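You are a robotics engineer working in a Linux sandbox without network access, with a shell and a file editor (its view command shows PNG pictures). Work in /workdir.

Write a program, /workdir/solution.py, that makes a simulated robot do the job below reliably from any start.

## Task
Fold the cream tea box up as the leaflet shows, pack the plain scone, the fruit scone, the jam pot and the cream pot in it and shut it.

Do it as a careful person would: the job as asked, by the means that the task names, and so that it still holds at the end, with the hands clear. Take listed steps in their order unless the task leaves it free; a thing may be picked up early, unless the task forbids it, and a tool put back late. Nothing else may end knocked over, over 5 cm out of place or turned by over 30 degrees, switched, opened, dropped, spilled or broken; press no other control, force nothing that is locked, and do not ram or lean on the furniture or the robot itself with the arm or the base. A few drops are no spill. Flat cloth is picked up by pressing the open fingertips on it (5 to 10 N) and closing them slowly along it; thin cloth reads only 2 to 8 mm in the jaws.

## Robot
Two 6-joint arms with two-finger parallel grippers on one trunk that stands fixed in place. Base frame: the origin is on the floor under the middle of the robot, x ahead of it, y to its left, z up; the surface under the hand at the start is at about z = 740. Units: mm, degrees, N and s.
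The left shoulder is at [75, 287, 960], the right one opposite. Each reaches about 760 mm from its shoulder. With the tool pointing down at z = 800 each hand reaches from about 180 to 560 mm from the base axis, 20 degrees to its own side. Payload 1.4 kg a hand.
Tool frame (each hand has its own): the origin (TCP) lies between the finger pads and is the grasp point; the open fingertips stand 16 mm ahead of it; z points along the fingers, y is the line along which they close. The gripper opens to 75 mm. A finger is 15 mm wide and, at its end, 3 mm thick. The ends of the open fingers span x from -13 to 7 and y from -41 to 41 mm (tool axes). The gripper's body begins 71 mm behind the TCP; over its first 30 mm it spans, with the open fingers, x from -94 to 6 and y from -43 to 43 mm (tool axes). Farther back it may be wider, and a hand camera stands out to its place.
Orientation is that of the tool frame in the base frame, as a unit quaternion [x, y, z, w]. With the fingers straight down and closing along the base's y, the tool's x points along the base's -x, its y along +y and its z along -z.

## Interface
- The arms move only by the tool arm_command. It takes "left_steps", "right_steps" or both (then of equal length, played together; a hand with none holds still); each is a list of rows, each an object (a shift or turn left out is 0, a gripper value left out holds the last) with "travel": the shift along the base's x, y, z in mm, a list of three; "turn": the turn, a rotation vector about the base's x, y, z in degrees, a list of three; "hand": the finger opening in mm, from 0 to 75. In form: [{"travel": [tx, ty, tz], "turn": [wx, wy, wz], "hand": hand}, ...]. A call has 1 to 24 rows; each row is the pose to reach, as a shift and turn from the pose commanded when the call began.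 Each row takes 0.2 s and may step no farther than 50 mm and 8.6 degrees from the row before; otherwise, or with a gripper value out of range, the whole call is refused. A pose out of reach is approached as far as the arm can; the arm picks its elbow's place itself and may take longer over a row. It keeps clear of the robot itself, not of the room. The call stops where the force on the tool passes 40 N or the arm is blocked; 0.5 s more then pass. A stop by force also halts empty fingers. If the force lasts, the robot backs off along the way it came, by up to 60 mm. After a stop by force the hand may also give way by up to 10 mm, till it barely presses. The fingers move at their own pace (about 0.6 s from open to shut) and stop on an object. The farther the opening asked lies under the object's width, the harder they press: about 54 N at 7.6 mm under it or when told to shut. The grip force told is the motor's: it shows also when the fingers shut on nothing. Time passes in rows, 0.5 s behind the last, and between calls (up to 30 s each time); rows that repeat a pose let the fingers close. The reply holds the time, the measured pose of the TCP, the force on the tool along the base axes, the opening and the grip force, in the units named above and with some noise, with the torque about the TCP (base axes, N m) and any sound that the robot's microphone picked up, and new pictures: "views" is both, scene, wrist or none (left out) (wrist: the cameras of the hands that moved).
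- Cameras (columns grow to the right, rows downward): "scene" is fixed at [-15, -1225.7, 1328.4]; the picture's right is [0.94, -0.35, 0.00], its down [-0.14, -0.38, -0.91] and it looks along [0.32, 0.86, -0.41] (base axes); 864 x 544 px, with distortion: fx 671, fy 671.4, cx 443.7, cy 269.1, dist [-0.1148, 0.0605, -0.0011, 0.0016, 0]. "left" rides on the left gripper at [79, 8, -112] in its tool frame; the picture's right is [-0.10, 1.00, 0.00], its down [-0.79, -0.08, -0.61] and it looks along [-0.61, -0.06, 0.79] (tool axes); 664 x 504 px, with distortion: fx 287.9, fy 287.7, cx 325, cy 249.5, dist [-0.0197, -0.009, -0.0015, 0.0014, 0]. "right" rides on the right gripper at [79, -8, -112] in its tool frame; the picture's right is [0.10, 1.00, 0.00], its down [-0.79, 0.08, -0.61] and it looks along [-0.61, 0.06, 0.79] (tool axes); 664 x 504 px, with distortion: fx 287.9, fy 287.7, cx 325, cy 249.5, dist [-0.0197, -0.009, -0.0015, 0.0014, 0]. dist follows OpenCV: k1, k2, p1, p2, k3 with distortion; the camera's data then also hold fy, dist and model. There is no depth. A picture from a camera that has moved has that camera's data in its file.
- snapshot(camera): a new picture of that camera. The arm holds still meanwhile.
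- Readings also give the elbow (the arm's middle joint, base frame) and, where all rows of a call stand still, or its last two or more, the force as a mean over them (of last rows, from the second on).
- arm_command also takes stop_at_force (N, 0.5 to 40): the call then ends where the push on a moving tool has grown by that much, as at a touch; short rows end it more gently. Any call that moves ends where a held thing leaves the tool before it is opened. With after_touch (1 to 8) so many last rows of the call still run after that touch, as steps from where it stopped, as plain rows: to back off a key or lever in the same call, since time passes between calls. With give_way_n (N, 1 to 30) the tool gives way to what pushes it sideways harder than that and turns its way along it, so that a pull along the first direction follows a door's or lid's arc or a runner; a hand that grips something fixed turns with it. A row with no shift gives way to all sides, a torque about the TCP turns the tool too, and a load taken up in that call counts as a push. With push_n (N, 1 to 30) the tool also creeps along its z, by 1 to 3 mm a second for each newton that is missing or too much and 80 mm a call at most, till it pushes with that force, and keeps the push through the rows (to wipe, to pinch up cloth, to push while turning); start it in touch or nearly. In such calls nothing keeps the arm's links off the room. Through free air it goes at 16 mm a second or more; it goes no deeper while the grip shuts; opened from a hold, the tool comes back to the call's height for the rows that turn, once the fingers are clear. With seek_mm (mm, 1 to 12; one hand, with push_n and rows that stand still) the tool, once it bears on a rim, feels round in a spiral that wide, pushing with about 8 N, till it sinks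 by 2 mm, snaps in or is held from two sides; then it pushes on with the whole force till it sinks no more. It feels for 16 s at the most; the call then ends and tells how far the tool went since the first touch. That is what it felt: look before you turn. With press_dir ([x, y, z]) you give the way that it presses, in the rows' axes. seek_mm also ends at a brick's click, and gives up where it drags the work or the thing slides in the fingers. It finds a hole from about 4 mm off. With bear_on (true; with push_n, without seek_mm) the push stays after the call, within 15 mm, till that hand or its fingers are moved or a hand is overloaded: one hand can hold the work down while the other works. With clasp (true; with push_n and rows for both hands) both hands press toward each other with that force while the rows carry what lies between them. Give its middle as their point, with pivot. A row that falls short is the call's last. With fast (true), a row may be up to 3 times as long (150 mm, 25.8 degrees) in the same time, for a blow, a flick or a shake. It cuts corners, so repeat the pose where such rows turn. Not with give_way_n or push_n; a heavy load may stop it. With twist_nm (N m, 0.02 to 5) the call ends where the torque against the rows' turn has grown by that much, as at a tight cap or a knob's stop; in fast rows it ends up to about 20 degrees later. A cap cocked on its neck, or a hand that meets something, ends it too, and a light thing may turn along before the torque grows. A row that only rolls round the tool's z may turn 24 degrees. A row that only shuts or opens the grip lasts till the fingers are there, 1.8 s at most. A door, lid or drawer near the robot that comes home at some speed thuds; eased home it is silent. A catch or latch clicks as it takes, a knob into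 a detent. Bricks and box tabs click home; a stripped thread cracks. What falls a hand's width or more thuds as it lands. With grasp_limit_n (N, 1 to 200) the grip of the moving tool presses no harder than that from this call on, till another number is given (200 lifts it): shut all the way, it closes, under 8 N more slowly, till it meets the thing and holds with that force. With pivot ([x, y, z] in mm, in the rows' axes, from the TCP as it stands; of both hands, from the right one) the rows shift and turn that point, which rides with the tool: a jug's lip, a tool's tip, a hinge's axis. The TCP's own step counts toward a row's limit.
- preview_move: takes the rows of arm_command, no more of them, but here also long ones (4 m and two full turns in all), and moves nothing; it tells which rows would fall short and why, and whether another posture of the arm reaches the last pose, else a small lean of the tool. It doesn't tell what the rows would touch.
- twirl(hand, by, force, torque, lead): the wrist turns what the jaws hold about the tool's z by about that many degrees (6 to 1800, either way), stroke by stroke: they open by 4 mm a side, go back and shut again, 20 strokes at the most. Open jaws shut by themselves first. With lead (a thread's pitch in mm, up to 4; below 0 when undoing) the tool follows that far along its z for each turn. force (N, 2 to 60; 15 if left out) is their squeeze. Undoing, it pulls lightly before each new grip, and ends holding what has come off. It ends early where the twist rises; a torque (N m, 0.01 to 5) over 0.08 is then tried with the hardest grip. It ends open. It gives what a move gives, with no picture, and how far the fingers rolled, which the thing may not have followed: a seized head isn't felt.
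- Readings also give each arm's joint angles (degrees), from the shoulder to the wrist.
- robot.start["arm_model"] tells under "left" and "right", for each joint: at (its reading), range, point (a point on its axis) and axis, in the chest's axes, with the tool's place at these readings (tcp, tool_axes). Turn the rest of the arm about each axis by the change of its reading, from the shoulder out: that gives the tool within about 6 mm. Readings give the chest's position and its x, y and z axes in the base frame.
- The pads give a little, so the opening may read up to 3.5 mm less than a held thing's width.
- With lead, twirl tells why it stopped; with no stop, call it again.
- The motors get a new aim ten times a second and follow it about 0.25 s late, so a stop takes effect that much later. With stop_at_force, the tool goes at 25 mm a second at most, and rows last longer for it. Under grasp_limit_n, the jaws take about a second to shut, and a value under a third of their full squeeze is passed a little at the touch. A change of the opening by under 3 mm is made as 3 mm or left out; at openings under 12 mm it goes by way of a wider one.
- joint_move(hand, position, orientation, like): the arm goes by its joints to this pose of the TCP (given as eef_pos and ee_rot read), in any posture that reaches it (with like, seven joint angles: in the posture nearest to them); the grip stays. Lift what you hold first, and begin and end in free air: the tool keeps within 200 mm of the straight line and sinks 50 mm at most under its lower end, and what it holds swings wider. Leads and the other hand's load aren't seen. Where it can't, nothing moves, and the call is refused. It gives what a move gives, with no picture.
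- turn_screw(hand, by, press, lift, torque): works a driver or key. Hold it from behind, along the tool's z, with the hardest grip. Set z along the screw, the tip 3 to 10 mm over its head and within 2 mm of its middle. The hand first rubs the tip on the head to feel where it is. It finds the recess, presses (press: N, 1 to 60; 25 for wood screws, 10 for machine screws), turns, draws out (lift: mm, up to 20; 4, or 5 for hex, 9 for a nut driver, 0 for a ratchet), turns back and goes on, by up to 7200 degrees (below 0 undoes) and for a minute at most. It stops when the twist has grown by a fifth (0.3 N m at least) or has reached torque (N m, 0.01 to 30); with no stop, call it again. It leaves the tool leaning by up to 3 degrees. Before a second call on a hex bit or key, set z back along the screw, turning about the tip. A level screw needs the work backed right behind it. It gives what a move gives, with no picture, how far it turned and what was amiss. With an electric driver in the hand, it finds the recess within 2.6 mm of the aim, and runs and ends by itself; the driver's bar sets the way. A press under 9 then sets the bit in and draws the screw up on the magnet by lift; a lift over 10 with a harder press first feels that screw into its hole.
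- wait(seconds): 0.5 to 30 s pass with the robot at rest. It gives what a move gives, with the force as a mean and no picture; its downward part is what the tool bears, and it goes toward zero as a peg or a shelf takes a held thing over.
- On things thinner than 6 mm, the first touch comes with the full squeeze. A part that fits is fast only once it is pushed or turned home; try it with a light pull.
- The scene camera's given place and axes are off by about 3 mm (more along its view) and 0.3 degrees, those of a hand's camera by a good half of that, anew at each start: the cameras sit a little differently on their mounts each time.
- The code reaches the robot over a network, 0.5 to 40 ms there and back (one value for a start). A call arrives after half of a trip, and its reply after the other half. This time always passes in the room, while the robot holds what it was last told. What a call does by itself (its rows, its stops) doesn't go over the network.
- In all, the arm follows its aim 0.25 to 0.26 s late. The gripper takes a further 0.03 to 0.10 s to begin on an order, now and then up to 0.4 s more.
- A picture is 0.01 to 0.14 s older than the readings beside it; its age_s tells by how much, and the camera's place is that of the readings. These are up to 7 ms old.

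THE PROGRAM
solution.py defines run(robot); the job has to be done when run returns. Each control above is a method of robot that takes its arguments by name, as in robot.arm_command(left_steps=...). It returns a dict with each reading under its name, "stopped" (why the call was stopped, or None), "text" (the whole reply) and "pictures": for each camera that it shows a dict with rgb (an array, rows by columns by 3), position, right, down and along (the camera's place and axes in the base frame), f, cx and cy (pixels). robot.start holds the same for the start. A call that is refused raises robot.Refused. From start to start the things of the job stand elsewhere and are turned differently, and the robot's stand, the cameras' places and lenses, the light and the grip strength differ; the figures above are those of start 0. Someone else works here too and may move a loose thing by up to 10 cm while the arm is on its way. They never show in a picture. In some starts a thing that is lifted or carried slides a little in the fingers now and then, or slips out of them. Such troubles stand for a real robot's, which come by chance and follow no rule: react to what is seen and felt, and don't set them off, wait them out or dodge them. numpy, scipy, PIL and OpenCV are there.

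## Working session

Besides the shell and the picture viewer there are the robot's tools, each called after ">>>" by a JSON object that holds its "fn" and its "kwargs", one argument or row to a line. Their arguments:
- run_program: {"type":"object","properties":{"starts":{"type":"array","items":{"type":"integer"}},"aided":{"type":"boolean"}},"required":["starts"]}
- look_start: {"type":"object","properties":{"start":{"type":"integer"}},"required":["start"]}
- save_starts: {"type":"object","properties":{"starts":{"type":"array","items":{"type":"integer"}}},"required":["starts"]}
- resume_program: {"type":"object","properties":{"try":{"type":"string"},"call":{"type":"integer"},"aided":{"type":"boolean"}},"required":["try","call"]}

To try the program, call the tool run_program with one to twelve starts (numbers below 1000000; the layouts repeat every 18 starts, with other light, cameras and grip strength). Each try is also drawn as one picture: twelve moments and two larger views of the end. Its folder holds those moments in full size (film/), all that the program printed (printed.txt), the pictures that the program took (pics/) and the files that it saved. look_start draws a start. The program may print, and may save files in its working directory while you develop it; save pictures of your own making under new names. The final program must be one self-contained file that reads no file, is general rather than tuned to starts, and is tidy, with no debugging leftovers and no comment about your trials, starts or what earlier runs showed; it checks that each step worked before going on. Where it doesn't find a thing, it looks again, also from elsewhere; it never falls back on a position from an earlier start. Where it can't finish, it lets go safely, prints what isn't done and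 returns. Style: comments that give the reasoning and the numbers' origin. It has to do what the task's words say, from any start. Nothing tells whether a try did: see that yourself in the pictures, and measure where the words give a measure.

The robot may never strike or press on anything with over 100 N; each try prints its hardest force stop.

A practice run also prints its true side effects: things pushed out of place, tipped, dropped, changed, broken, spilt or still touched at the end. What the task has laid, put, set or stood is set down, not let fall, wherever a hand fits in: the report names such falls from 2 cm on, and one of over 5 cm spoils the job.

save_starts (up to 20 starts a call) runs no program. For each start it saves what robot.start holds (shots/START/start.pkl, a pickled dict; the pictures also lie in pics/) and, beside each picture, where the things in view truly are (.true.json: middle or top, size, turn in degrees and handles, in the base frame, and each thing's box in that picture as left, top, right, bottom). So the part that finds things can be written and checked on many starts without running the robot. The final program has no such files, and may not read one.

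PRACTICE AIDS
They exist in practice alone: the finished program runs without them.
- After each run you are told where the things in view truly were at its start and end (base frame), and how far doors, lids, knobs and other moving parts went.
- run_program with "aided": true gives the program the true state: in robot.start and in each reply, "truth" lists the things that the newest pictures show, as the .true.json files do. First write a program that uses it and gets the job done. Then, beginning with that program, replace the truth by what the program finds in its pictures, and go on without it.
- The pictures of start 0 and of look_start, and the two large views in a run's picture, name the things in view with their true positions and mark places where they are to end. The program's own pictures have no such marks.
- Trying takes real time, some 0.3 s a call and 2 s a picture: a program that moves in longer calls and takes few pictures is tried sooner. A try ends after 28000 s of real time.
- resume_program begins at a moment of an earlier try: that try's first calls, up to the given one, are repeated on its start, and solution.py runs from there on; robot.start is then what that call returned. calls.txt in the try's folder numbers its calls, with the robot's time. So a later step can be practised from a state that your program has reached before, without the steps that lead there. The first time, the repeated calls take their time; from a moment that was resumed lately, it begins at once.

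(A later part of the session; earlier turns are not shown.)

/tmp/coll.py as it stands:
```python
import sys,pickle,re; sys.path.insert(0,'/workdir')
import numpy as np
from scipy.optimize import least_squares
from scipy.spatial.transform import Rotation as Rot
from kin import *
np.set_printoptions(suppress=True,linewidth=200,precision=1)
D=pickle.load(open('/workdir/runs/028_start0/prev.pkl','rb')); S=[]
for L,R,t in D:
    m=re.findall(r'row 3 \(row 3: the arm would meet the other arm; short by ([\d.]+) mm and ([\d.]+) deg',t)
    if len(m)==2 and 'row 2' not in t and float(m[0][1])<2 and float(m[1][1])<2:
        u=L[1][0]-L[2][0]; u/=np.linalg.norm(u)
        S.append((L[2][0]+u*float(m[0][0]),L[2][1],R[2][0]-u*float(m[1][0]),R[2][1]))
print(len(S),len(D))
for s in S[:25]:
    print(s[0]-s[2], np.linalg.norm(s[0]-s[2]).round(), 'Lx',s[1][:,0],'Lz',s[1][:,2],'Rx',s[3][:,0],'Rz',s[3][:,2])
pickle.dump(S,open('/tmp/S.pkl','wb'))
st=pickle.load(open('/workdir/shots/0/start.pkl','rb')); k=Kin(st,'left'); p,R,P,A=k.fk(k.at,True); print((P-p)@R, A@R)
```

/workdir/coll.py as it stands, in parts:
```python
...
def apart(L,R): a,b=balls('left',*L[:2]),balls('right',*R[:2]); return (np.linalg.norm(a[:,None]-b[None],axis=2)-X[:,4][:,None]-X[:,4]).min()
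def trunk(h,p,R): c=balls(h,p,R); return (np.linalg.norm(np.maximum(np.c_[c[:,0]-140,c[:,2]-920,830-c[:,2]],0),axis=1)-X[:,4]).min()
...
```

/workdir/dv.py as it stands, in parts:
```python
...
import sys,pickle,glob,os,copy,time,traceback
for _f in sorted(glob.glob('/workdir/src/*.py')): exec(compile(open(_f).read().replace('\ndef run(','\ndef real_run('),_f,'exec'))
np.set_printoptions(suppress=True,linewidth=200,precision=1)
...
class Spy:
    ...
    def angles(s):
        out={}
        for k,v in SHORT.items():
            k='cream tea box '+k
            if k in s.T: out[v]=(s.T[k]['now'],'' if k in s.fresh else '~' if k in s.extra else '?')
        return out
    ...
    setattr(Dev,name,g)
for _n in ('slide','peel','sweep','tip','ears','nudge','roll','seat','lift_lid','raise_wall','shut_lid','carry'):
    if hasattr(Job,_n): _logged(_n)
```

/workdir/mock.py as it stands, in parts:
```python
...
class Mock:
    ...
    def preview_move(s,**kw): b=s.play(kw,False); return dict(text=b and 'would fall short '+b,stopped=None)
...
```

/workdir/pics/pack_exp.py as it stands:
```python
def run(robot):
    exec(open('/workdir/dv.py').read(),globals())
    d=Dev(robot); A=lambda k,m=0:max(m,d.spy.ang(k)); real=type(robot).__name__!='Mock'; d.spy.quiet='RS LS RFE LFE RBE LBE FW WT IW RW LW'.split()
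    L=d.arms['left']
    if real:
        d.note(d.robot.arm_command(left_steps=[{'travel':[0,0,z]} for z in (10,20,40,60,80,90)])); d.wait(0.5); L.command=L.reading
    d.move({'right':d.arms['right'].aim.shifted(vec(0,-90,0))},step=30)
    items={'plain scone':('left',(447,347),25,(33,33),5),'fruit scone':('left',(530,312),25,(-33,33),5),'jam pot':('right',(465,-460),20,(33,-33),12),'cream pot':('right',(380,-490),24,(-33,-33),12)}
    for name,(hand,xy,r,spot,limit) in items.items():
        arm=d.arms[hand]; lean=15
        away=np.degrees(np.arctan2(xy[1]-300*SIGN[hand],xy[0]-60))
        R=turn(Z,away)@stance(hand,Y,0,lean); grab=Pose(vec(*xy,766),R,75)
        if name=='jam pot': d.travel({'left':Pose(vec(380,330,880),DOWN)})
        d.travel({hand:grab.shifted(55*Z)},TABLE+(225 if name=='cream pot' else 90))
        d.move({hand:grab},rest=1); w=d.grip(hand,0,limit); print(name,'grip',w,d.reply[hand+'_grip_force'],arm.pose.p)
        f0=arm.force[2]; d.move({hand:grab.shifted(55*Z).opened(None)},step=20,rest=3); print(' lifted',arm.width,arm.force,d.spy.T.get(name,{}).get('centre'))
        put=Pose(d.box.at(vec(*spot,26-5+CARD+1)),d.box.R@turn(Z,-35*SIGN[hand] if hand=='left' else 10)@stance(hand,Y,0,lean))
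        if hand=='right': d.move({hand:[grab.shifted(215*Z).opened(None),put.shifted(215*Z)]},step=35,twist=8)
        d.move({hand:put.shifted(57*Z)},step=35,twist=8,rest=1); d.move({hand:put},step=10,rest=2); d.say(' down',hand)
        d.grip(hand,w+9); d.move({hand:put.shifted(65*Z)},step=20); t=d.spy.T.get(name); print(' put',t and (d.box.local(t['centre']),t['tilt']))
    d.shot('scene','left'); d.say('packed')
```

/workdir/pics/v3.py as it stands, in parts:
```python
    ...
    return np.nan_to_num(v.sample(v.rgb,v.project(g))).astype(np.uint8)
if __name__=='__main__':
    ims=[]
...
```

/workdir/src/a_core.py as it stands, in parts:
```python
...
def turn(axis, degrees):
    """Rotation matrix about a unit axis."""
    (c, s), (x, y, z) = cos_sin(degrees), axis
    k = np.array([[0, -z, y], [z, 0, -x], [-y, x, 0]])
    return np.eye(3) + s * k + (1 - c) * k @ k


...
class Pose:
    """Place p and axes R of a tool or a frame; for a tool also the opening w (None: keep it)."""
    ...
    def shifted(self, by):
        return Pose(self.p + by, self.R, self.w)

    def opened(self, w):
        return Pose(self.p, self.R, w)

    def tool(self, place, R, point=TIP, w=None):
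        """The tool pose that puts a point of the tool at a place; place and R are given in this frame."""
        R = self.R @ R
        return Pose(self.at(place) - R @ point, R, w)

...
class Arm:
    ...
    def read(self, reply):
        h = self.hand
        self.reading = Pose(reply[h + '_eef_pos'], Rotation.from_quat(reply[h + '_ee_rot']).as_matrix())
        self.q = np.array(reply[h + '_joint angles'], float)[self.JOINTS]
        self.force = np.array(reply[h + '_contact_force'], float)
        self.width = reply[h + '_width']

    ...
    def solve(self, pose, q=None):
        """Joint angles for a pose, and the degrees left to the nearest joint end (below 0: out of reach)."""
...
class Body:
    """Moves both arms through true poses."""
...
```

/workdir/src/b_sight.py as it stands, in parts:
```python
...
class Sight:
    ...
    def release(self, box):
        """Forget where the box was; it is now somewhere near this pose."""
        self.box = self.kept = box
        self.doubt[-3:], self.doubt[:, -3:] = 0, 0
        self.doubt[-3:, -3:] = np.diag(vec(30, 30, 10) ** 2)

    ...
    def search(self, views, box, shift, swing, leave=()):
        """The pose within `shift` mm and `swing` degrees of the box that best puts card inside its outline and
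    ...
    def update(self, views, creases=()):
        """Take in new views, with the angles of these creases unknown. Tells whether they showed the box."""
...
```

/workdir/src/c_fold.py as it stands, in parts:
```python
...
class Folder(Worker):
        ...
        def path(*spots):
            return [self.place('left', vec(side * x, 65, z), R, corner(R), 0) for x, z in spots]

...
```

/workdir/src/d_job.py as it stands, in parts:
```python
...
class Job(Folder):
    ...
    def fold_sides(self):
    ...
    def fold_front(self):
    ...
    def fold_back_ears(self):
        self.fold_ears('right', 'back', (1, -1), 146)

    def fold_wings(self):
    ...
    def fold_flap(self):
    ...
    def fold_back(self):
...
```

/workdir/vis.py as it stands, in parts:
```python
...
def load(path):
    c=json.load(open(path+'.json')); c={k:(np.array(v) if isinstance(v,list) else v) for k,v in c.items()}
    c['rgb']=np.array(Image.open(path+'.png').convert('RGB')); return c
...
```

>>> {"fn": "run_program", "kwargs": {
  "starts": [2,7,12],
  "aided": true
}}

```text
start 2: the program ran to its end; ended at 399 s after 245 calls; force stops 1, the hardest at 40 N; side effects: none; picture: runs/074_start2/film.png
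truly, at the start (base frame, mm): cream tea box middle [457.0, 111.0, 741.0], turned 142.0 degrees; plain scone middle [541.0, 491.0, 760.0], turned 151.0 degrees; cream tea box inside top [456.0, 109.0, 743.0], turned 142.0 degrees; fruit scone middle [619.0, 447.0, 760.0], turned -169.0 degrees; jam pot middle [561.0, -283.0, 760.0], turned 177.0 degrees; cream pot middle [556.0, -373.0, 759.0], turned 177.0 degrees; preserves tray middle [558.0, -328.0, 745.0], turned 177.0 degrees; cream tea box right front ear middle [443.0, 265.0, 741.0], turned to 0.0 degrees (shut 90.0, open 0.0); cream tea box lid flap middle [264.0, -140.0, 741.0], turned to 0.0 degrees (shut 90.0, open 0.0); cream tea box left lid wing middle [400.0, -121.0, 741.0], turned to 0.0 degrees (shut 90.0, open 0.0); cream tea box right side middle [374.0, 175.0, 741.0], turned to 0.0 degrees (shut 90.0, open 0.0); scone tray middle [580.0, 469.0, 745.0], turned -119.0 degrees
truly, at the end (base frame, mm): cream tea box middle [405.0, 111.0, 742.0], turned -175.0 degrees; plain scone middle [541.0, 491.0, 760.0], turned 151.0 degrees; cream tea box inside top [405.0, 110.0, 743.0], turned -175.0 degrees; fruit scone middle [619.0, 447.0, 760.0], turned -169.0 degrees; jam pot middle [561.0, -283.0, 760.0], turned 177.0 degrees; cream pot middle [556.0, -373.0, 759.0], turned 177.0 degrees; cream tea box right front ear middle [329.0, 207.0, 768.0], turned to 55.0 degrees (shut 90.0, open 0.0); cream tea box right back ear middle [321.0, -6.0, 761.0], turned to -10.6 degrees (shut 90.0, open 0.0); cream tea box wall top middle [394.0, 246.0, 746.0], turned to 1.3 degrees (shut 90.0, open 0.0); cream tea box front wall middle [396.0, 222.0, 744.0], turned to 5.8 degrees (shut 90.0, open 0.0);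 cream tea box inner wall middle [392.0, 270.0, 750.0], turned to 1.3 degrees (shut 90.0, open 0.0); cream tea box left front ear middle [458.0, 203.0, 767.0], turned to 88.1 degrees (shut 90.0, open 0.0); cream tea box back wall middle [414.0, 1.0, 742.0], turned to -0.1 degrees (shut 90.0, open 0.0); cream tea box lid middle [423.0, -104.0, 741.0], turned to 0.1 degrees (shut 90.0, open 0.0); cream tea box right lid wing middle [327.0, -115.0, 742.0], turned to 1.2 degrees (shut 90.0, open 0.0); cream tea box right side middle [316.0, 104.0, 763.0], turned to 76.2 degrees (shut 90.0, open 0.0)
truly, parts that move: cream tea box right front ear turns from 90 (shut) to 0 (open) degrees: 0 at the start, -24.8 to 94.5 on the way, 55 at the end; cream tea box lid flap turns from 90 (shut) to 0 (open) degrees: 0 at the start, 0 to 0.5 on the way, 0.4 at the end; cream tea box left lid wing turns from 90 (shut) to 0 (open) degrees: 0 at the start, 0 to 1.5 on the way, 1.4 at the end; cream tea box right side turns from 90 (shut) to 0 (open) degrees: 0 at the start, -0.1 to 144.9 on the way, 76.2 at the end; cream tea box right back ear turns from 90 (shut) to 0 (open) degrees: 0 at the start, -24.7 to 2.5 on the way, -10.6 at the end; cream tea box lid turns from 90 (shut) to 0 (open) degrees: -0 at the start, -0.3 to 0.1 on the way, 0.1 at the end; cream tea box back wall turns from 90 (shut) to 0 (open) degrees: -0 at the start, -1.7 to 11.8 on the way, -0.1 at the end; cream tea box right lid wing turns from 90 (shut) to 0 (open) degrees: 0 at the start, 0 to 2.9 on the way, 1.2 at the end
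 row 3 (row 3: joint 4 at its end (1 is at the shoulder); short by 11.0 mm and 0.0 degrees)', 'stops so far: 1, the hardest at 40 N']
   ! 241 arm_command ['stops so far: 1, the hardest at 40 N']
   ! 242 wait ['stops so far: 1, the hardest at 40 N']
   ! 243 arm_command ['stops so far: 1, the hardest at 40 N']
245 399s    inspect  [88 85] box[388.1 114.3] 5.2 err[-2.3  0.4] 0.0 FW=6/6
Traceback (most recent call last):
  File "solution.py", line 6, in run
    d.fold_sides(); d.fold_front(); d.fold_back_ears(); d.fold_wings(); d.fold_flap(); d.fold_back()
                    ~~~~~~~~~~~~^^
  File "/workdir/src/d_job.py", line 67, in fold_front
    self.work('start the front wall', lambda: self.angles['front wall'] > 8, start, 'front wall')
    ~~~~~~~~~^^^^^^^^^^^^^^^^^^^^^^^^^^^^^^^^^^^^^^^^^^^^^^^^^^^^^^^^^^^^^^^^^^^^^^^^^^^^^^^^^^^^
  File "/workdir/src/d_job.py", line 20, in work
    raise Trouble(f'could not {what}')
<run_path>.Trouble: could not start the front wall












.........................................................................................................................................................................................................................................................................................................................................................................................................................................................................................................................................................................................................................................................................................................................................................................................................................................................................................................................................................................................................................................................................................................................................................................................................................................................................................................................................................................................................................................................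...................................................................................................

start 7: the program ran to its end; ended at 391 s after 239 calls; force stops 0; side effects: none; picture: runs/074_start7/film.png
truly, at the start (base frame, mm): cream tea box middle [340.0, 103.0, 741.0], turned 167.0 degrees; plain scone middle [405.0, 417.0, 760.0], turned -111.0 degrees; cream tea box inside top [340.0, 101.0, 743.0], turned 167.0 degrees; fruit scone middle [437.0, 501.0, 760.0], turned -71.0 degrees; jam pot middle [389.0, -357.0, 760.0], turned -66.0 degrees; cream pot middle [471.0, -321.0, 759.0], turned -66.0 degrees; cream tea box front wall middle [366.0, 211.0, 741.0], turned to -0.0 degrees (shut 90.0, open 0.0); cream tea box wall top middle [372.0, 235.0, 741.0], turned to 0.0 degrees (shut 90.0, open 0.0); cream tea box inner wall middle [378.0, 259.0, 741.0], turned to 0.0 degrees (shut 90.0, open 0.0); cream tea box right front ear middle [264.0, 237.0, 741.0], turned to -0.0 degrees (shut 90.0, open 0.0); cream tea box left front ear middle [469.0, 188.0, 741.0], turned to -0.0 degrees (shut 90.0, open 0.0); cream tea box right side middle [238.0, 128.0, 741.0], turned to 0.0 degrees (shut 90.0, open 0.0); cream tea box left side middle [443.0, 78.0, 741.0], turned to 0.0 degrees (shut 90.0, open 0.0); cream tea box back wall middle [314.0, -5.0, 741.0], turned to -0.0 degrees (shut 90.0, open 0.0); preserves tray middle [430.0, -339.0, 745.0], turned -66.0 degrees; cream tea box right back ear middle [212.0, 21.0, 741.0], turned to 0.0 degrees (shut 90.0, open 0.0)
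truly, at the end (base frame, mm): cream tea box middle [378.0, 97.0, 742.0], turned -179.0 degrees; plain scone middle [405.0, 417.0, 760.0], turned -111.0 degrees; cream tea box inside top [378.0, 96.0, 743.0], turned -179.0 degrees; fruit scone middle [437.0, 501.0, 760.0], turned -71.0 degrees; jam pot middle [389.0, -357.0, 760.0], turned -66.0 degrees; cream pot middle [471.0, -321.0, 759.0], turned -66.0 degrees; cream tea box right front ear middle [309.0, 197.0, 768.0], turned to 55.0 degrees (shut 90.0, open 0.0); cream tea box right back ear middle [286.0, -14.0, 761.0], turned to -12.6 degrees (shut 90.0, open 0.0); cream tea box wall top middle [375.0, 233.0, 746.0], turned to 1.3 degrees (shut 90.0, open 0.0); cream tea box front wall middle [376.0, 208.0, 744.0], turned to 5.4 degrees (shut 90.0, open 0.0); cream tea box inner wall middle [375.0, 257.0, 749.0], turned to 1.1 degrees (shut 90.0, open 0.0); cream tea box back wall middle [380.0, -13.0, 742.0], turned to -0.0 degrees (shut 90.0, open 0.0); cream tea box left front ear middle [437.0, 186.0, 767.0], turned to 85.8 degrees (shut 90.0, open 0.0); cream tea box lid middle [382.0, -119.0, 741.0], turned to 0.0 degrees (shut 90.0, open 0.0); cream tea box left back ear middle [473.0, -10.0, 762.0], turned to -12.3 degrees (shut 90.0, open 0.0); cream tea box right lid wing middle [286.0, -124.0, 742.0], turned to 0.9 degrees (shut 90.0, open 0.0)
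truly, parts that move: cream tea box front wall turns from 90 (shut) to 0 (open) degrees: -0 at the start, -0.1 to 23.4 on the way, 5.4 at the end; cream tea box wall top turns from 90 (shut) to 0 (open) degrees: 0 at the start, 0 to 14.8 on the way, 1.3 at the end; cream tea box inner wall turns from 90 (shut) to 0 (open) degrees: 0 at the start, 0 to 1.2 on the way, 1.1 at the end; cream tea box right front ear turns from 90 (shut) to 0 (open) degrees: -0 at the start, -27.9 to 94.5 on the way, 55 at the end; cream tea box left front ear turns from 90 (shut) to 0 (open) degrees: -0 at the start, -27.8 to 146.6 on the way, 85.8 at the end; cream tea box right side turns from 90 (shut) to 0 (open) degrees: 0 at the start, 0 to 146.3 on the way, 76.7 at the end; cream tea box left side turns from 90 (shut) to 0 (open) degrees: 0 at the start, 0 to 146 on the way, 80.1 at the end; cream tea box back wall turns from 90 (shut) to 0 (open) degrees: -0 at the start, -1.7 to 14.7 on the way, -0 at the end
rr[-2.5 -1.8] 0.4
225 371s    approach  [82 60] box[370.6  84.7] 0.1 err[-2.5 -1.2] 0.3
   ! 230 arm_command ['right hand out of reach, approached as far as the arm can: row 13 (row 13: the arm would meet the other arm; short by 10.0 mm and 4.0 degrees)']
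start the front wall: the right hand could not get there
239 391s    inspect  [88 84] box[365.1  97.8] 1.6 err[-2.9 -1.1] 0.1 FW=6/5
Traceback (most recent call last):
  File "solution.py", line 6, in run
    d.fold_sides(); d.fold_front(); d.fold_back_ears(); d.fold_wings(); d.fold_flap(); d.fold_back()
                    ~~~~~~~~~~~~^^
  File "/workdir/src/d_job.py", line 67, in fold_front
    self.work('start the front wall', lambda: self.angles['front wall'] > 8, start, 'front wall')
    ~~~~~~~~~^^^^^^^^^^^^^^^^^^^^^^^^^^^^^^^^^^^^^^^^^^^^^^^^^^^^^^^^^^^^^^^^^^^^^^^^^^^^^^^^^^^^
  File "/workdir/src/d_job.py", line 20, in work
    raise Trouble(f'could not {what}')
<run_path>.Trouble: could not start the front wall












............................................................................................................................................................................................................................................................................................................................................................................................................................................................................................................................................................................................................................................................................................................................................................................................................................................................................................................................................................................................................................................................................................................................................................................................................................................................................................................................................................................................................................................................................................................................................................

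start 12: the program ran to its end; ended at 723 s after 412 calls; force stops 0; side effects: none; picture: runs/074_start12/film.png
truly, at the start (base frame, mm): cream tea box middle [419.0, -43.0, 741.0], turned -178.0 degrees; plain scone middle [363.0, 320.0, 760.0], turned 107.0 degrees; cream tea box inside top [419.0, -44.0, 743.0], turned -178.0 degrees; fruit scone middle [390.0, 234.0, 760.0], turned 147.0 degrees; jam pot middle [436.0, -469.0, 760.0], turned -161.0 degrees; cream pot middle [466.0, -554.0, 759.0], turned -161.0 degrees; cream tea box right lid wing middle [331.0, -265.0, 741.0], turned to 0.0 degrees (shut 90.0, open 0.0); cream tea box lid flap middle [430.0, -360.0, 741.0], turned to 0.0 degrees (shut 90.0, open 0.0); cream tea box lid middle [427.0, -259.0, 741.0], turned to 0.0 degrees (shut 90.0, open 0.0); cream tea box left lid wing middle [523.0, -259.0, 741.0], turned to 0.0 degrees (shut 90.0, open 0.0); cream tea box right back ear middle [318.0, -156.0, 741.0], turned to 0.0 degrees (shut 90.0, open 0.0); scone tray middle [377.0, 277.0, 745.0], turned -163.0 degrees; cream tea box back wall middle [423.0, -153.0, 741.0], turned to -0.0 degrees (shut 90.0, open 0.0); preserves tray middle [451.0, -512.0, 745.0], turned -161.0 degrees; cream tea box left back ear middle [528.0, -149.0, 741.0], turned to 0.0 degrees (shut 90.0, open 0.0); cream tea box right side middle [314.0, -46.0, 741.0], turned to 0.0 degrees (shut 90.0, open 0.0)
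truly, at the end (base frame, mm): cream tea box middle [379.0, 16.0, 741.0], turned 176.0 degrees; plain scone middle [363.0, 320.0, 760.0], turned 107.0 degrees; cream tea box inside top [379.0, 14.0, 743.0], turned 176.0 degrees; fruit scone middle [390.0, 234.0, 760.0], turned 147.0 degrees; jam pot middle [436.0, -469.0, 760.0], turned -161.0 degrees; cream pot middle [466.0, -554.0, 759.0], turned -161.0 degrees; cream tea box lid flap middle [364.0, -213.0, 913.0], turned to 55.3 degrees (shut 90.0, open 0.0); cream tea box right lid wing middle [287.0, -145.0, 847.0], turned to 86.0 degrees (shut 90.0, open 0.0); cream tea box lid middle [367.0, -161.0, 833.0], turned to 5.3 degrees (shut 90.0, open 0.0); cream tea box left lid wing middle [447.0, -156.0, 847.0], turned to 89.4 degrees (shut 90.0, open 0.0); cream tea box right side middle [295.0, 21.0, 763.0], turned to 89.3 degrees (shut 90.0, open 0.0); cream tea box wall top middle [385.0, 102.0, 785.0], turned to 88.6 degrees (shut 90.0, open 0.0); cream tea box right back ear middle [314.0, -66.0, 763.0], turned to 89.9 degrees (shut 90.0, open 0.0); cream tea box inner wall middle [385.0, 98.0, 764.0], turned to 90.5 degrees (shut 90.0, open 0.0); cream tea box front wall middle [385.0, 105.0, 763.0], turned to 89.3 degrees (shut 90.0, open 0.0); cream tea box back wall middle [372.0, -89.0, 756.0], turned to 42.8 degrees (shut 90.0, open 0.0)
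truly, parts that move: cream tea box right lid wing turns from 90 (shut) to 0 (open) degrees: 0 at the start, -0.1 to 144.8 on the way, 86 at the end; cream tea box lid flap turns from 90 (shut) to 0 (open) degrees: 0 at the start, 0 to 96.1 on the way, 55.3 at the end; cream tea box lid turns from 90 (shut) to 0 (open) degrees: 0 at the start, -8.2 to 17.2 on the way, 5.3 at the end; cream tea box left lid wing turns from 90 (shut) to 0 (open) degrees: 0 at the start, 0 to 150.5 on the way, 89.4 at the end; cream tea box right back ear turns from 90 (shut) to 0 (open) degrees: 0 at the start, -32.5 to 151.7 on the way, 89.9 at the end; cream tea box back wall turns from 90 (shut) to 0 (open) degrees: -0 at the start, -26.1 to 42.8 on the way, 42.8 at the end; cream tea box left back ear turns from 90 (shut) to 0 (open) degrees: 0 at the start, -28 to 156.4 on the way, 92.4 at the end; cream tea box right side turns from 90 (shut) to 0 (open) degrees: 0 at the start, 0 to 147.6 on the way, 89.3 at the end
7/18
   OVERRIDE RBE
357 619s SWEEP right 34 17 94
361 623s    approach  [59 81] box[396.5  18.3] -3.6 err[ 1.  -2.1] -0.5 LS=94/90 RBE=88/90 BW=1/-6 LID=-3/2
      held BW=-6 LID=5 FL=96 F [ 1.5  0.2 26.7] [ 0.7 -3.7  0. ]
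373 652s    inspect  [58 58] box[396.3  19. ] -3.4 err[ 1.6 -1.4] -0.4 LS=88/90? RFE=84/90 FW=87/89 BW=1/2~ LID=-2/4 FL=55/55
373 652s LIFT_LID
377 656s    approach  [50 72] box[396.6  19.3] -3.5 err[ 1.9 -1.1] -0.5 RFE=84/90 LID=-2/4
      held BW=56~ F [-0.1  0.2 23.1] [-1.6 -1.8 -5.7]
392 682s    inspect FAILED [39 21] box[396.6  19.3] -3.5 err[ 2. -1.] -0.0 RFE=84/90 BW=20/20~ LID=0/-1
396 686s    inspect  [69 72] box[396.3  16.2] -3.9 err[ 1.9 -4.1] -0.4 LS=91/90? RFE=84/90 LBE=92/92?
396 686s RAISE_WALL
400 692s    approach FAILED [27  2] box[396.3  16.2] -3.9 err[ 1.9 -4.1] -0.4 RFE=84/90
      held BW=90~ LID=17 F [ 0.2  0.5 25.6] [ 0.1 -1.2  0.5]
412 723s    inspect  [71 74] box[395.2  15.2] -4.0 err[ 0.8 -5.2] -0.4 RFE=84/90 BW=45/43~ LID=3/5












............................................................................................................................................................................................................................................................................................................................................................................................................................................................................................................................................................................................................................................................................................................................................................................................................................................................................................................................................................................................................................................................................................................................................................................................................................................................................................................................................................................................................................................................................................................................................................
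```

```bash
cd /workdir; cat > lg.py <<'E'
# compact view of a run's log: python3 lg.py 074_start2 [from [to]]
import sys,re
lo=int(sys.argv[2]) if len(sys.argv)>2 else 0; hi=int(sys.argv[3]) if len(sys.argv)>3 else 1e9; n=0; out=[]
for l in open(f'/workdir/runs/{sys.argv[1]}/printed.txt'):
    l=l.strip(); m=re.match(r'!? ?(\d+) ',l)
    if m: n=int(m.group(1))
    if not l or l.startswith(('....','File','~~','^^')) or not lo<=n<=hi or re.search(r"\['stops so far[^']*'\]",l): continue
    if ' approach ' in l and 'FAILED' not in l and not re.search(r'=',l): continue
    l=re.sub(r'^(\d+) \d+s +',r'\1 ',l); l=re.sub(r'\s+',' ',l).replace('[ ','[').replace('inspect','i').replace('approach','a').replace('. ',' ').replace('.]',']')
    l=re.sub(r'box\[(\d+)\.?\d? (-?\d+)\.?\d?\]',r'(\1,\2)',l); l=re.sub(r' err\[.*?\] \S+','',l); l=l.replace('hand out of reach, aed as far as the arm can','OOR').replace(' (1 is at the shoulder)','').replace('arm_command ','')
    if l.startswith('held'): l=re.sub(r' F \[.*','',l)
    out.append(l[:190])
print(' | '.join(out))
E
python3 lg.py 074_start2; echo; python3 lg.py 074_start7; echo;  python3 lg.py 074_start12
```

```text
12 survey (442,114) -37.0 edge 288 [-0.2 0 -1.9] [0.4 1.4 0.7] | 12 PEEL | 12 SLIDE [396 86] | 23 i [86 88] (409,90) -17.9 | 23 SLIDE [396 86] | 34 i [85 89] (404,85) -10.8 | 34 SLIDE [396 86] | 45 i [87 83] (401,85) -7.2 LW=3/0 | 45 SLIDE [396 86] | 56 i [87 79] (401,86) -5.5 | floor -5.4 | held LS=27 BW=8 | ! 76 ['right OOR: row 18 (row 18: the arm would meet the other arm; short by 5.0 mm and 0.0 degrees)'] | raise the far side: the right hand could not get there | ! 80 preview_move ['right hand would fall short: row 2, 3 (row 2: joint 4 at its end; short by 3.0 mm and 3.0 degrees; no clear posture reaches the last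 pose from here; it does with the tool | ! 81 preview_move ['right hand would fall short: row 3 (row 3: joint 4 at its end; short by 3.0 mm and 3.0 degrees; no clear posture reaches the last pose from here; it does with the tool tu | 87 i [87 85] (382,113) 1.6 LS=7/6? LFE=3/1 | 87 SWEEP left 43 7 146 4 | 93 a [79 63] (383,113) 1.5 LS=8/9 | held LS=142 LFE=-18 LBE=-18 | 105 i [89 88] (379,114) 3.3 LS=85/84 LFE=-6/-6 LBE=-6/-6 | 105 TIP left 1 45 46 | 105 SLIDE [408 92] | 109 a [91 88] (378,113) 3.3 RW=3/0 | 116 i [88 78] box[405.4 96 ] 1.1 | held RS=37 LS=92 BW=11 | 135 i [90 87] (406,95) 1.1 RS=18/16 | 135 SWEEP right 43 18 150 4 | 139 a [86 72] box[406.1 97 ] 0.9 RS=15/16 | held RS=145 RFE=-25 RBE=-25 | 151 i [87 81] (407,94) 1.4 RS=86/86 RFE=-12/-11 RBE=-10/-11 FL=3/0? | 151 EARS left [-1, 1] 142 | held RS=95 RFE=94 | held RS=95 RFE=94 LFE=150 | 171 i [76 78] (405,91) 2.8 RS=95/95 LS=82/80? RFE=97/94 LFE=91/89 FL=6/0? RW=-0/1? LW=5/1? | 171 TIP right -1 -62 33 | held RS=83 RFE=59 FW=17 WT=12 | 190 i [77 78] (402,94) 2.7 RS=87/86 RFE=95/55 FW=3/4 | OVERRIDE RFE | 190 TIP right -1 -62 37 | 194 a [86 83] (402,94) 2.7 RFE=56/55 LFE=93/88 | held FW=18 WT=15 | 209 i [82 83] (398,97) 2.5 | 209 TIP right -1 -62 41 | ! 218 ["right OOR: row 12 (row 12: the arm can't take that pose from this posture; short by 10.0 mm and 4.0 degrees)"] | start the front wall: the right hand could not get there | ! 220 ['stops so far: 1, the hardest at 40 N', 'stopped in row 2 (left hand): the force on the tool passed its limit at 40 N (the readings are from after the stop); the commanded pose is now | ! 221 ['right OOR: row 3 (row 3: joint 4 at its end; short by 11.0 mm and 0.0 degrees)', 'stops so far: 1, the hardest at 40 N'] | 227 i [88 84] (392,98) 3.0 RS=78/77 LFE=90/88 | 227 TIP right -1 -62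 45 | ! 236 ["right OOR: row 13 (row 13: the arm can't take that pose from this posture; short by 9.0 mm and 4.0 degrees)", 'stops so far: 1, the hardest at 40 N'] | start the front wall: the right hand could not get there | ! 239 ['right OOR: row 3 (row 3: joint 4 at its end; short by 11.0 mm and 0.0 degrees)', 'stops so far: 1, the hardest at 40 N'] | 245 i [88 85] (388,114) 5.2 FW=6/6 | Traceback (most recent call last): | d.fold_sides(); d.fold_front(); d.fold_back_ears(); d.fold_wings(); d.fold_flap(); d.fold_back() | self.work('start the front wall', lambda: self.angles['front wall'] > 8, start, 'front wall') | raise Trouble(f'could not {what}') | <run_path>.Trouble: could not start the front wall

12 survey (330,104) -13.0 edge 0 [-0.5 -1.8 2 ] [-1.3 -1.7 -1.6] | 12 PEEL | 12 SLIDE [384 92] | 23 i [83 83] (379,92) -6.1 | floor -1.3 | held LS=26 BW=7 | ! 41 ['right OOR: row 20 (row 20: the arm would meet the other arm; short by 7.0 mm and 0.0 degrees)'] | raise the far side: the right hand could not get there | 50 i [92 86] (359,117) -0.3 LS=8/10? LFE=3/1 LW=3/2 | 50 SWEEP left 43 8 146 4 | held LS=146 LFE=-28 LBE=-28 | 66 i [89 90] (356,118) 1.2 LS=87/87 LFE=-13/-12 LBE=-11/-12 | 66 TIP left 1 45 46 | 66 SLIDE [368 86] | 77 i [89 88] (367,90) 0.1 | held RS=45 BW=15 | 96 i [92 87] (367,89) 0.1 RS=19/17 | 96 SWEEP right 43 19 150 4 | 96 SLIDE [388 74] | 100 a [90 82] (367,88) -0.1 RS=15/17 | 107 i [84 83] (386,75) -1.4 RS=21/17 | 111 a [87 39] (386,75) -1.5 RS=16/17 LBE=-14/-12? | held RS=146 RFE=-28 RBE=-28 | 123 i [71 68] (387,76) -1.4 RS=88/87 RFE=-47/-13 RBE=-13/-13 | OVERRIDE RFE | 123 EARS left [-1, 1] 142 | 123 SLIDE [368 86] | 127 a [89 80] (387,74) -1.5 RFE=-13/-13 | 134 i [66 74] (372,83) -0.8 LBE=-11/-12? | held RS=95 RFE=94 | held RS=95 LS=80 RFE=94 LFE=147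 | 154 i [75 73] (370,81) 0.5 RS=96/95 LS=82/80? RFE=96/94 LFE=88/87 | 154 TIP right -1 -62 33 | held RS=83 RFE=58 FW=15 WT=13 | 173 i [66 63] (368,83) 0.1 RS=88/87 RFE=82/55 FW=3/3 | OVERRIDE RFE | 173 TIP right -1 -62 37 | 177 a [80 59] box[368.3 84 ] 0.1 RFE=56/55 | held FW=18 WT=15 | 192 i [72 67] (366,85) -0.4 | 192 TIP right -1 -62 41 | ! 201 ['right OOR: row 12 (row 12: the arm would meet the other arm; short by 10.0 mm and 4.0 degrees)'] | start the front wall: the right hand could not get there | 210 i [90 83] (354,101) 2.1 RS=78/77 | 210 TIP right -1 -62 45 | 210 SLIDE [368 86] | 221 i [87 86] (370,84) 0.2 | ! 230 ['right OOR: row 13 (row 13: the arm would meet the other arm; short by 10.0 mm and 4.0 degrees)'] | start the front wall: the right hand could not get there | 239 i [88 84] (365,97) 1.6 FW=6/5 | Traceback (most recent call last): | d.fold_sides(); d.fold_front(); d.fold_back_ears(); d.fold_wings(); d.fold_flap(); d.fold_back() | self.work('start the front wall', lambda: self.angles['front wall'] > 8, start, 'front wall') | raise Trouble(f'could not {what}') | <run_path>.Trouble: could not start the front wall

12 survey (435,-38) 2.2 edge 222 [-1.3 -0.8 3.4] [-2.1 -1.7 2.2] | 12 PEEL | 12 SLIDE [396 -28] | 23 i [87 86] (402,-28) 1.3 | floor -1.4 | held | held LS=45 BW=12 | 49 i [87 88] (403,-29) 1.0 LS=15/17? LFE=3/1 LBE=3/0 LW=3/1 | 49 SWEEP left 43 15 146 4 | 53 a [91 67] (403,-30) 0.8 LW=0/1? | held LS=147 LFE=-28 LBE=-28 | 65 i [89 89] (403,-30) 1.2 LS=88/87 LFE=-13/-13 LBE=-12/-13 | 65 TIP left 1 45 46 | held RS=46 BW=16 | 84 i [90 90] (403,-30) 1.1 RS=19/18 | 84 SWEEP right 43 19 150 4 | 88 a [92 62] (403,-30) 0.9 RS=16/18 | held RS=148 RFE=-33 RBE=-32 | 100 i [79 76] (404,-31) 1.5 RS=88/88 RFE=-17/-15 RBE=-16/-15 LW=4/1? | 100 EARS left [-1, 1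] 142 | held RFE=141 | held RFE=83 LFE=149 | 120 i [70 67] (403,-31) 1.5 LS=84/83? RFE=84/83 LFE=90/88 | 120 TIP right -1 -62 33 | held FW=33 | 139 i [69 65] box[402.1 -30 ] 1.3 FW=11/11 | 139 NUDGE 1 0 | 153 i [71 82] (402,-30) 1.4 LS=88/87? | 153 ROLL 11 2 | ! 165 ['stopped in row 3 (left hand): the held thing left the tool; the commanded pose is now the measured one'] | ! 184 ['heard: click, click'] | 199 i [64 65] (402,-28) 1.4 RFE=86/90 FW=90/89 WT=83/80 IW=106/99 | 199 SEAT | 203 a [87 65] box[402.3 -29 ] 1.3 WT=89/80 IW=91/99 | OVERRIDE WT | 211 i [62 68] (401,-29) 1.3 WT=80/89 IW=91/90 | 211 EARS right [1, -1] 146 | 215 a [90 40] (403,-28) 1.4 WT=82/89 | held LBE=156 WT=89 | held RBE=152 LBE=93 WT=89 | 231 i [67 71] (402,-29) 1.2 RFE=85/90 RBE=89/90 LBE=92/93? WT=82/89 | 231 TIP left 1 15 43 | 235 a [77 51] (403,-29) 1.2 LS=90/89 RBE=92/90 WT=82/89 | held WT=89 BW=53~ RW=38 | 250 i [72 77] (405,-30) 1.1 RFE=84/90 RBE=89/90 WT=83/89 RW=11/14 | 250 SWEEP right 34 11 144 | 254 a [87 63] (405,-31) 0.9 RW=16/14 | held RW=145 | 266 i [69 72] (403,-34) 3.4 RFE=83/90 WT=83/89 RW=61/86 | OVERRIDE RW | 266 TIP left -1 15 43 | 266 SLIDE [396 26] | 270 a [75 73] (402,-34) 3.4 RFE=85/90 WT=84/89 RW=84/86 | 277 i [66 60] (397,14) 1.3 RFE=84/90 | 281 a [88 76] (396,13) 1.4 RFE=84/90 FW=87/89 RW=87/86? | ! 286 ['left OOR: row 18 (row 18: joint 4 at its end; short by 5.0 mm and 1.0 degrees)'] | fold the far wing: the left hand could not get there | ! 289 ['left OOR: row 1 (row 1: joint 4 at its end; short by 10.0 mm and 0.0 degrees)'] | 295 i [61 89] (394,8) -0.9 RFE=84/90 FW=90/89 LW=13/9 | 295 SWEEP right 34 13 144 | 299 a [81 49] (395,7) -1.0 RW=83/86 LW=10/9 | held LW=26 | 311 i [60 84] (401,5) -5.3 RFE=82/90 WT=87/89 RW=86/86 LW=23/18 | 311 SWEEP right 34 23 144 | 315 a [83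 49] (401,3) -5.5 RW=83/86 LW=19/18 | held LW=150 | 327 i [59 87] (403,2) -7.3 RFE=81/90 RW=87/86? LW=88/90 | 327 TIP left -1 -30 38 | 327 SLIDE [396 26] | 331 a [89 77] (403,2) -7.3 RFE=85/90 | 338 i [63 62] (397,22) -3.0 RFE=84/90 | 342 a [89 59] (396,21) -3.1 RFE=84/90 RBE=93/90 | held BW=-26 LID=-8 FL=46 | 357 i [44 53] (396,19) -3.5 RFE=84/90 RBE=100/90 LBE=96/92? WT=91/89 BW=1/7~ FL=17/18 | OVERRIDE RBE | 357 SWEEP right 34 17 94 | 361 a [59 81] (396,18) -3.6 LS=94/90 RBE=88/90 BW=1/-6 LID=-3/2 | held BW=-6 LID=5 FL=96 | 373 i [58 58] box[396.3 19 ] -3.4 LS=88/90? RFE=84/90 FW=87/89 BW=1/2~ LID=-2/4 FL=55/55 | 373 LIFT_LID | 377 a [50 72] (396,19) -3.5 RFE=84/90 LID=-2/4 | held BW=56~ | 392 i FAILED [39 21] (396,19) -3.5 RFE=84/90 BW=20/20~ LID=0/-1 | 396 i [69 72] (396,16) -3.9 LS=91/90? RFE=84/90 LBE=92/92? | 396 RAISE_WALL | 400 a FAILED [27 2] (396,16) -3.9 RFE=84/90 | held BW=90~ LID=17 | 412 i [71 74] (395,15) -4.0 RFE=84/90 BW=45/43~ LID=3/5
```

```bash
cd /workdir; nproc; cat coll.py
```

```text
2
import numpy as np,pickle
from kin import Kin
st=pickle.load(open('/workdir/shots/0/start.pkl','rb')); K={h:Kin(st,h) for h in('left','right')}
X=np.array([[0, 104, 12, -137, 12], [0, 88, -25, -127, 1], [0, 94, 35, -105, 10], [0, 77, -21, -86, 6], [0, 45, -10, -101, 5], [0, 49, -5, -139, 5], [0, 13, -1, -129, 3], [0, 24, -89, -94, 8], [0, -20, -12, -87, 5], [0, -6, 36, -86, -1], [0, -53, -58, -81, 8], [0, -58, -4, -82, 5], [0, -46, 55, -90, 5], [0, -98, -55, -87, 8], [0, -103, -10, -95, 9], [0, -94, 68, -76, 6], [0, 9, -43, 4, 7], [0, -8, 24, 5, 6], [0, 3, -37, -36, 8], [0, -4, 10, -22, 1], [0, -27, -37, -46, 7], [0, -30, 42, -52, 7], [0, -94, -44, -36, 9], [0, -81, 46, -49, 13], [1, -8, 26, 12, 11], [1, 3, -1, 21, 6], [1, -4, -5, 58, 4], [2, 61, 1, -9, 28], [2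, 23, 5, -37, 23], [2, -14, 11, -57, 29], [2, 12, 28, -71, 24], [2, -2, -20, -104, 22], [3, 39, -7, 16, 30], [3, 64, -11, 11, 26], [3, 136, 23, 12, 35]],float); fi=X[:,0].astype(int)
def frames(h,p,R):
    q,_,_=K[h].ik(p,R); _,_,P,A=K[h].fk(q,True); m=1 if h=='left' else -1
    a=P[4]+A[4]*((P[5]-P[4])@A[4]); ax=A[4]*np.sign((P[4]-a)@A[4]); y=np.cross(R[:,2],ax); y/=np.linalg.norm(y)
    up=np.cross(ax,A[3]); up*=np.sign(up@(P[3]-a)); f=(P[2]-P[3])/np.linalg.norm(P[2]-P[3])
    return [np.c_[R*[1,m,1],p],np.c_[ax,y*m,R[:,2],a],np.c_[ax,np.cross(ax,up)*m,-up,a],np.c_[f,np.cross(f,np.cross([0,0,1],f))/np.linalg.norm(np.cross([0,0,1],f)),np.cross([0,0,1],f)*m/np.linalg.norm(np.cross([0,0,1],f)),P[3]]]

W={'left':75,'right':75}
def balls(h,p,R):
    P=X[:,1:4].copy(); k=(fi==0)&(P[:,0]<30)&(np.abs(P[:,1])>20)
    P[k,1]=np.sign(P[k,1])*np.maximum(np.abs(P[k,1])-(75-W[h])/2,np.where(P[k,2]<-70,np.minimum(45,np.abs(P[k,1])),0))
    return np.einsum('nij,nj->ni',np.array(frames(h,p,R))[fi],np.c_[P,np.ones(len(X))])
def apart(L,R): a,b=balls('left',*L[:2]),balls('right',*R[:2]); return (np.linalg.norm(a[:,None]-b[None],axis=2)-X[:,4][:,None]-X[:,4]).min()
def trunk(h,p,R): c=balls(h,p,R); return (np.linalg.norm(np.maximum(np.c_[c[:,0]-140,c[:,2]-920,830-c[:,2]],0),axis=1)-X[:,4]).min()
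def margin(h,p,R): q,e,m=K[h].ik(p,R); return m if e<1 else -e
```

```bash
cd /workdir; cat > feas.py <<'E'
# clearances of each op over box poses, kinematics only: python3 feas.py op,op "x,y,yaw ..."   (also the recorder for the preview oracle)
import sys,pickle,glob
if 'Job' not in globals():
    for _f in sorted(glob.glob('/workdir/src/*.py')): exec(compile(open(_f).read(),_f,'exec'))
class Fake:
    start=pickle.load(open('/workdir/shots/0/start.pkl','rb')); Refused=Trouble
class Rec(Job):
    def __init__(s,x,y,yaw):
        Job.__init__(s,Fake()); s.sight.release(Pose((x,y,740),turn(Z,yaw))); s.path=[]; s.w=dict(left=75,right=75)
        for h,a in s.arms.items(): a.fault[:]=0; a.command=a.reading=Pose((330,330*SIGN[h],900),DOWN)
    def place(s,hand,spot,R,point=TIP,width=None,force=None):
        p=Job.place(s,hand,spot,R,point,width,force)
        if force is not None: p.nominal=(s.box.tool(spot,R,point,width),s.box.R@force)
        return p
    def move(s,goals,**k):
        goals={h:g if isinstance(g,list) else [g] for h,g in goals.items()}
        for i in range(max(map(len,goals.values()))):
            for h,g in goals.items():
                p=g[min(i,len(g)-1)]; a=s.arms[h]; a.command=p; a.reading,F=getattr(p,'nominal',(p,0*Z)); a.force=-F+3*Z*(F[2]<-5)
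                if p.w is not None: s.w[h]=p.w
                if not hasattr(p,'nominal'): a.force=Z*max(0,(740-p.at(TIP)[2])*1.6)
            s.path.append({h:a.command.opened(s.w[h]) for h,a in s.arms.items()})
    def travel(s,goals,**k): s.move({h:g[0] if isinstance(g,list) else g for h,g in goals.items()})
    def look(s,*a,**k): return True
    def lay(s,*a,**k): pass
    def wait(s,seconds): pass
    def grip(s,hand,width,limit=200): s.w[hand]=max(width,3); s.clicks=2; return width
    def work(s,what,done,act,*c,tries=4):
        for i in range(tries):
            if not done(): s.angles.update(act(i) or {})
def grab(name,*key):
    "the op as the job calls it"
    def f(r):
        out=[]; g=getattr(Job,name)
        for n in('peel','sweep','tip','ears','nudge','roll','seat','lift_lid','raise_wall'): setattr(r,n,(lambda n:lambda *a,**k:(out.append((a,k)) if n==name else None,setattr(r,'clicks',2*(n in('roll','seat') or r.clicks>0)))[0])(n))
        r.inspect=lambda *a:None
        r.fold_sides(); r.angles['far side']=r.angles['near side']=80; r.fold_front(); r.fold_back_ears(); r.fold_wings(); r.fold_flap(); r.angles['back wall']=0; r.fold_back()
        r.clicks=0; r.angles.update({'back wall':20,'lid':0}); a,k=out[key[0] if key else 0]; g(r,*a,**k)
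    return f
OPS=dict(peel=grab('peel'),swF=grab('sweep',0),tipN=grab('tip',0),swN=grab('sweep',1),earsF=grab('ears',0),tipFW=grab('tip',1),nudF=grab('nudge',0),nudN=grab('nudge',2),roll=grab('roll'),seat=grab('seat'),earsB=grab('ears',1),
         tipRW=grab('tip',2),swRW=grab('sweep',2),tipLW=grab('tip',3),swLW=grab('sweep',3),tipFL=grab('tip',4),swFL=grab('sweep',4),lift=grab('lift_lid'),up=grab('raise_wall'))
def record(op,box): r=Rec(*box); OPS[op](r); return r.path
def margins(path):
    import coll
    arms=Rec(0,0,0).arms; ap=tr=99; jm=(99,''); q={h:None for h in HANDS}
    for i,g in enumerate(path):
        for h in HANDS:
            coll.W[h]=g[h].w; q[h],m=arms[h].solve(g[h],q[h]); R=arms[h].range
            j=np.minimum(q[h]-R[:,0],R[:,1]-q[h]).argmin(); jm=min(jm,(m,f'{h[0]}{j+1}@{i}'))
            if g[h].p[0]<330: tr=min(tr,coll.trunk(h,g[h].p,g[h].R))
        ap=min(ap,coll.apart((g['left'].p,g['left'].R),(g['right'].p,g['right'].R)))
    return f'{ap:3.0f}/{tr:2.0f}/{jm[0]:3.0f}{jm[1] if jm[0]<8 else ""}'.ljust(17)
if __name__=='__main__':
    boxes=[tuple(map(float,b.split(','))) for b in sys.argv[2].split()]; print('      ',*[str(tuple(map(int,b))).replace(' ','').ljust(17) for b in boxes])
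    for op in (OPS if sys.argv[1]=='all' else sys.argv[1].split(',')): print(op.ljust(6),*[margins(record(op,b)) for b in boxes])
E
time python3 feas.py all "397,26,0 397,-30,0 401,86,-5 379,92,-6 370,84,0 365,26,0 430,26,0"
```

```text
       (397,26,0)        (397,-30,0)       (401,86,-5)       (379,92,-6)       (370,84,0)        (365,26,0)        (430,26,0)       
peel    50/34/ 42         60/34/ 40         33/40/ 34         39/19/ 37         52/ 7/ 45         59/ 2/ 46         43/67/ 34       
swF      8/99/ 27          8/99/ 26          8/99/ 17          8/99/ 21          8/99/ 31          8/99/ 35          8/99/ 12       
tipN    24/72/ 34         24/72/ 36         26/67/ 28         26/45/ 24         25/48/ 22         24/42/ 28         24/99/ 38       
swN     20/49/ 35         20/49/ 27         16/42/ 42         16/18/ 41         17/22/ 42         20/17/ 30         20/82/ 41       
earsF   23/61/ 18         20/60/ 19         27/78/  4l4@24    28/57/ 10         26/40/ 10         24/35/ 12         21/99/  3l4@24  
tipFW   29/90/ 29         33/90/ 35         24/80/ 18         23/56/ 19         26/63/ 23         28/58/ 32         31/99/ 26       
nudF    31/99/ 40         31/99/ 39         31/99/ 32         31/99/ 35         31/99/ 43         31/99/ 46         31/99/ 31       
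nudN    27/82/ 35         25/82/ 43         31/95/ 33         31/74/ 29         30/54/ 24         28/50/ 28         26/99/ 42       
roll     1/99/ 34          1/99/ 29          1/99/ 33          1/99/ 34          1/99/ 41          1/99/ 38          1/99/ 29       
seat    99/99/ 29         99/99/ 29         99/99/ 29         99/99/ 29         99/99/ 29         99/99/ 29         99/99/ 29       
earsB   19/61/ 19         21/62/ 17         11/53/ 28         10/33/ 31         14/40/ 28         19/35/ 18         17/98/-118r3@24 
tipRW   99/85/ 30         99/91/ 25         99/56/ 27         99/29/ 22         99/53/ 25         99/53/ 22         99/99/ 37       
swRW    50/63/ 20         50/63/  8r6@6     42/38/ 14         41/10/  8         46/36/ 13         50/31/ 13         50/96/ 26       
tipLW   99/90/ -2l4@10    99/90/ -6l4@10    99/99/-10l4@10    99/82/ -5l4@10    99/63/  4l4@10    99/58/  7l4@10    99/99/-94l3@16  
swLW    50/99/ 15         50/99/  9         50/99/ 30         50/99/ 36         50/99/ 26         50/99/ 22         50/99/  6r4@6   
tipFL   99/90/ 20         99/90/  9         99/98/ 31         99/77/ 33         99/63/ 31         99/58/ 19         99/99/ 20       
swFL    44/99/ 47         44/99/ 44         44/99/ 52         44/99/ 49         44/99/ 51         44/99/ 50         44/99/ 43       
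lift    61/98/ 34         66/98/ 20         56/74/ 30         55/47/ 28         57/71/ 32         61/66/ 29         62/99/ 31       
up      60/99/ 14         60/99/  9         54/99/ 20         53/99/ 22         55/99/ 19         60/99/ 17         62/99/ 10       
real	0m23.169s
user	0m23.247s
sys	0m0.048s
```

```bash
cd /workdir; cat > oracle.py <<'E'
# asks the robot's preview about recorded paths; exec'd from solution.py with OPSEL, BOXES
exec(open('/workdir/dv.py').read(),globals()); exec(open('/workdir/feas.py').read().split("if __name__")[0],globals())
def oracle(robot,ops,boxes):
    b=Body(robot)
    for a in b.arms.values(): a.fault=np.zeros(22)
    b.move({h:Pose((350,230*SIGN[h],950),turn(Z,-40*SIGN[h])@DOWN) for h in HANDS},step=40,twist=8)
    print('      ',*[str(x).replace(' ','').ljust(15) for x in boxes])
    for op in ops or OPS:
        out=[]
        for box in boxes:
            path=record(op,box); res=''
            for k in range(0,len(path),22):
                part=[{h:p.shifted(50*Z) for h,p in path[0].items()}]+path[k:k+23]
                t=robot.preview_move(**{h+'_steps':b.rows(h,[g[h] for g in part]) for h in HANDS})['text']
                for h,rows,why,mm in re.findall(r'(\w+) hand would fall short: row ([\d, ]+) \(row \d+: ([^;]*); short by ([\d.]+)',t):
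                    rows=[int(r)+k-2 for r in rows.split(',') if int(r)>(2 if k else 1)]
                    why='arm' if 'other arm' in why else 'j'+why[6] if why.startswith('joint') else 'pos' if 'posture' in why else why[-5:]
                    if rows and not res: res=f'{h[0]}{rows[0]}-{rows[-1]}{why}{float(mm):.0f}'
            out.append((res or '.').ljust(15))
        print(op.ljust(6),*out)
E
cat > solution.py <<'E'
def run(robot):
    exec(open('/workdir/oracle.py').read(),globals())
    oracle(robot,None,[(397,26,0),(397,-30,0),(401,86,-5),(379,92,-6),(370,84,0),(397,60,0),(360,26,0),(435,26,0)])
E
```

```text
(no output)
```

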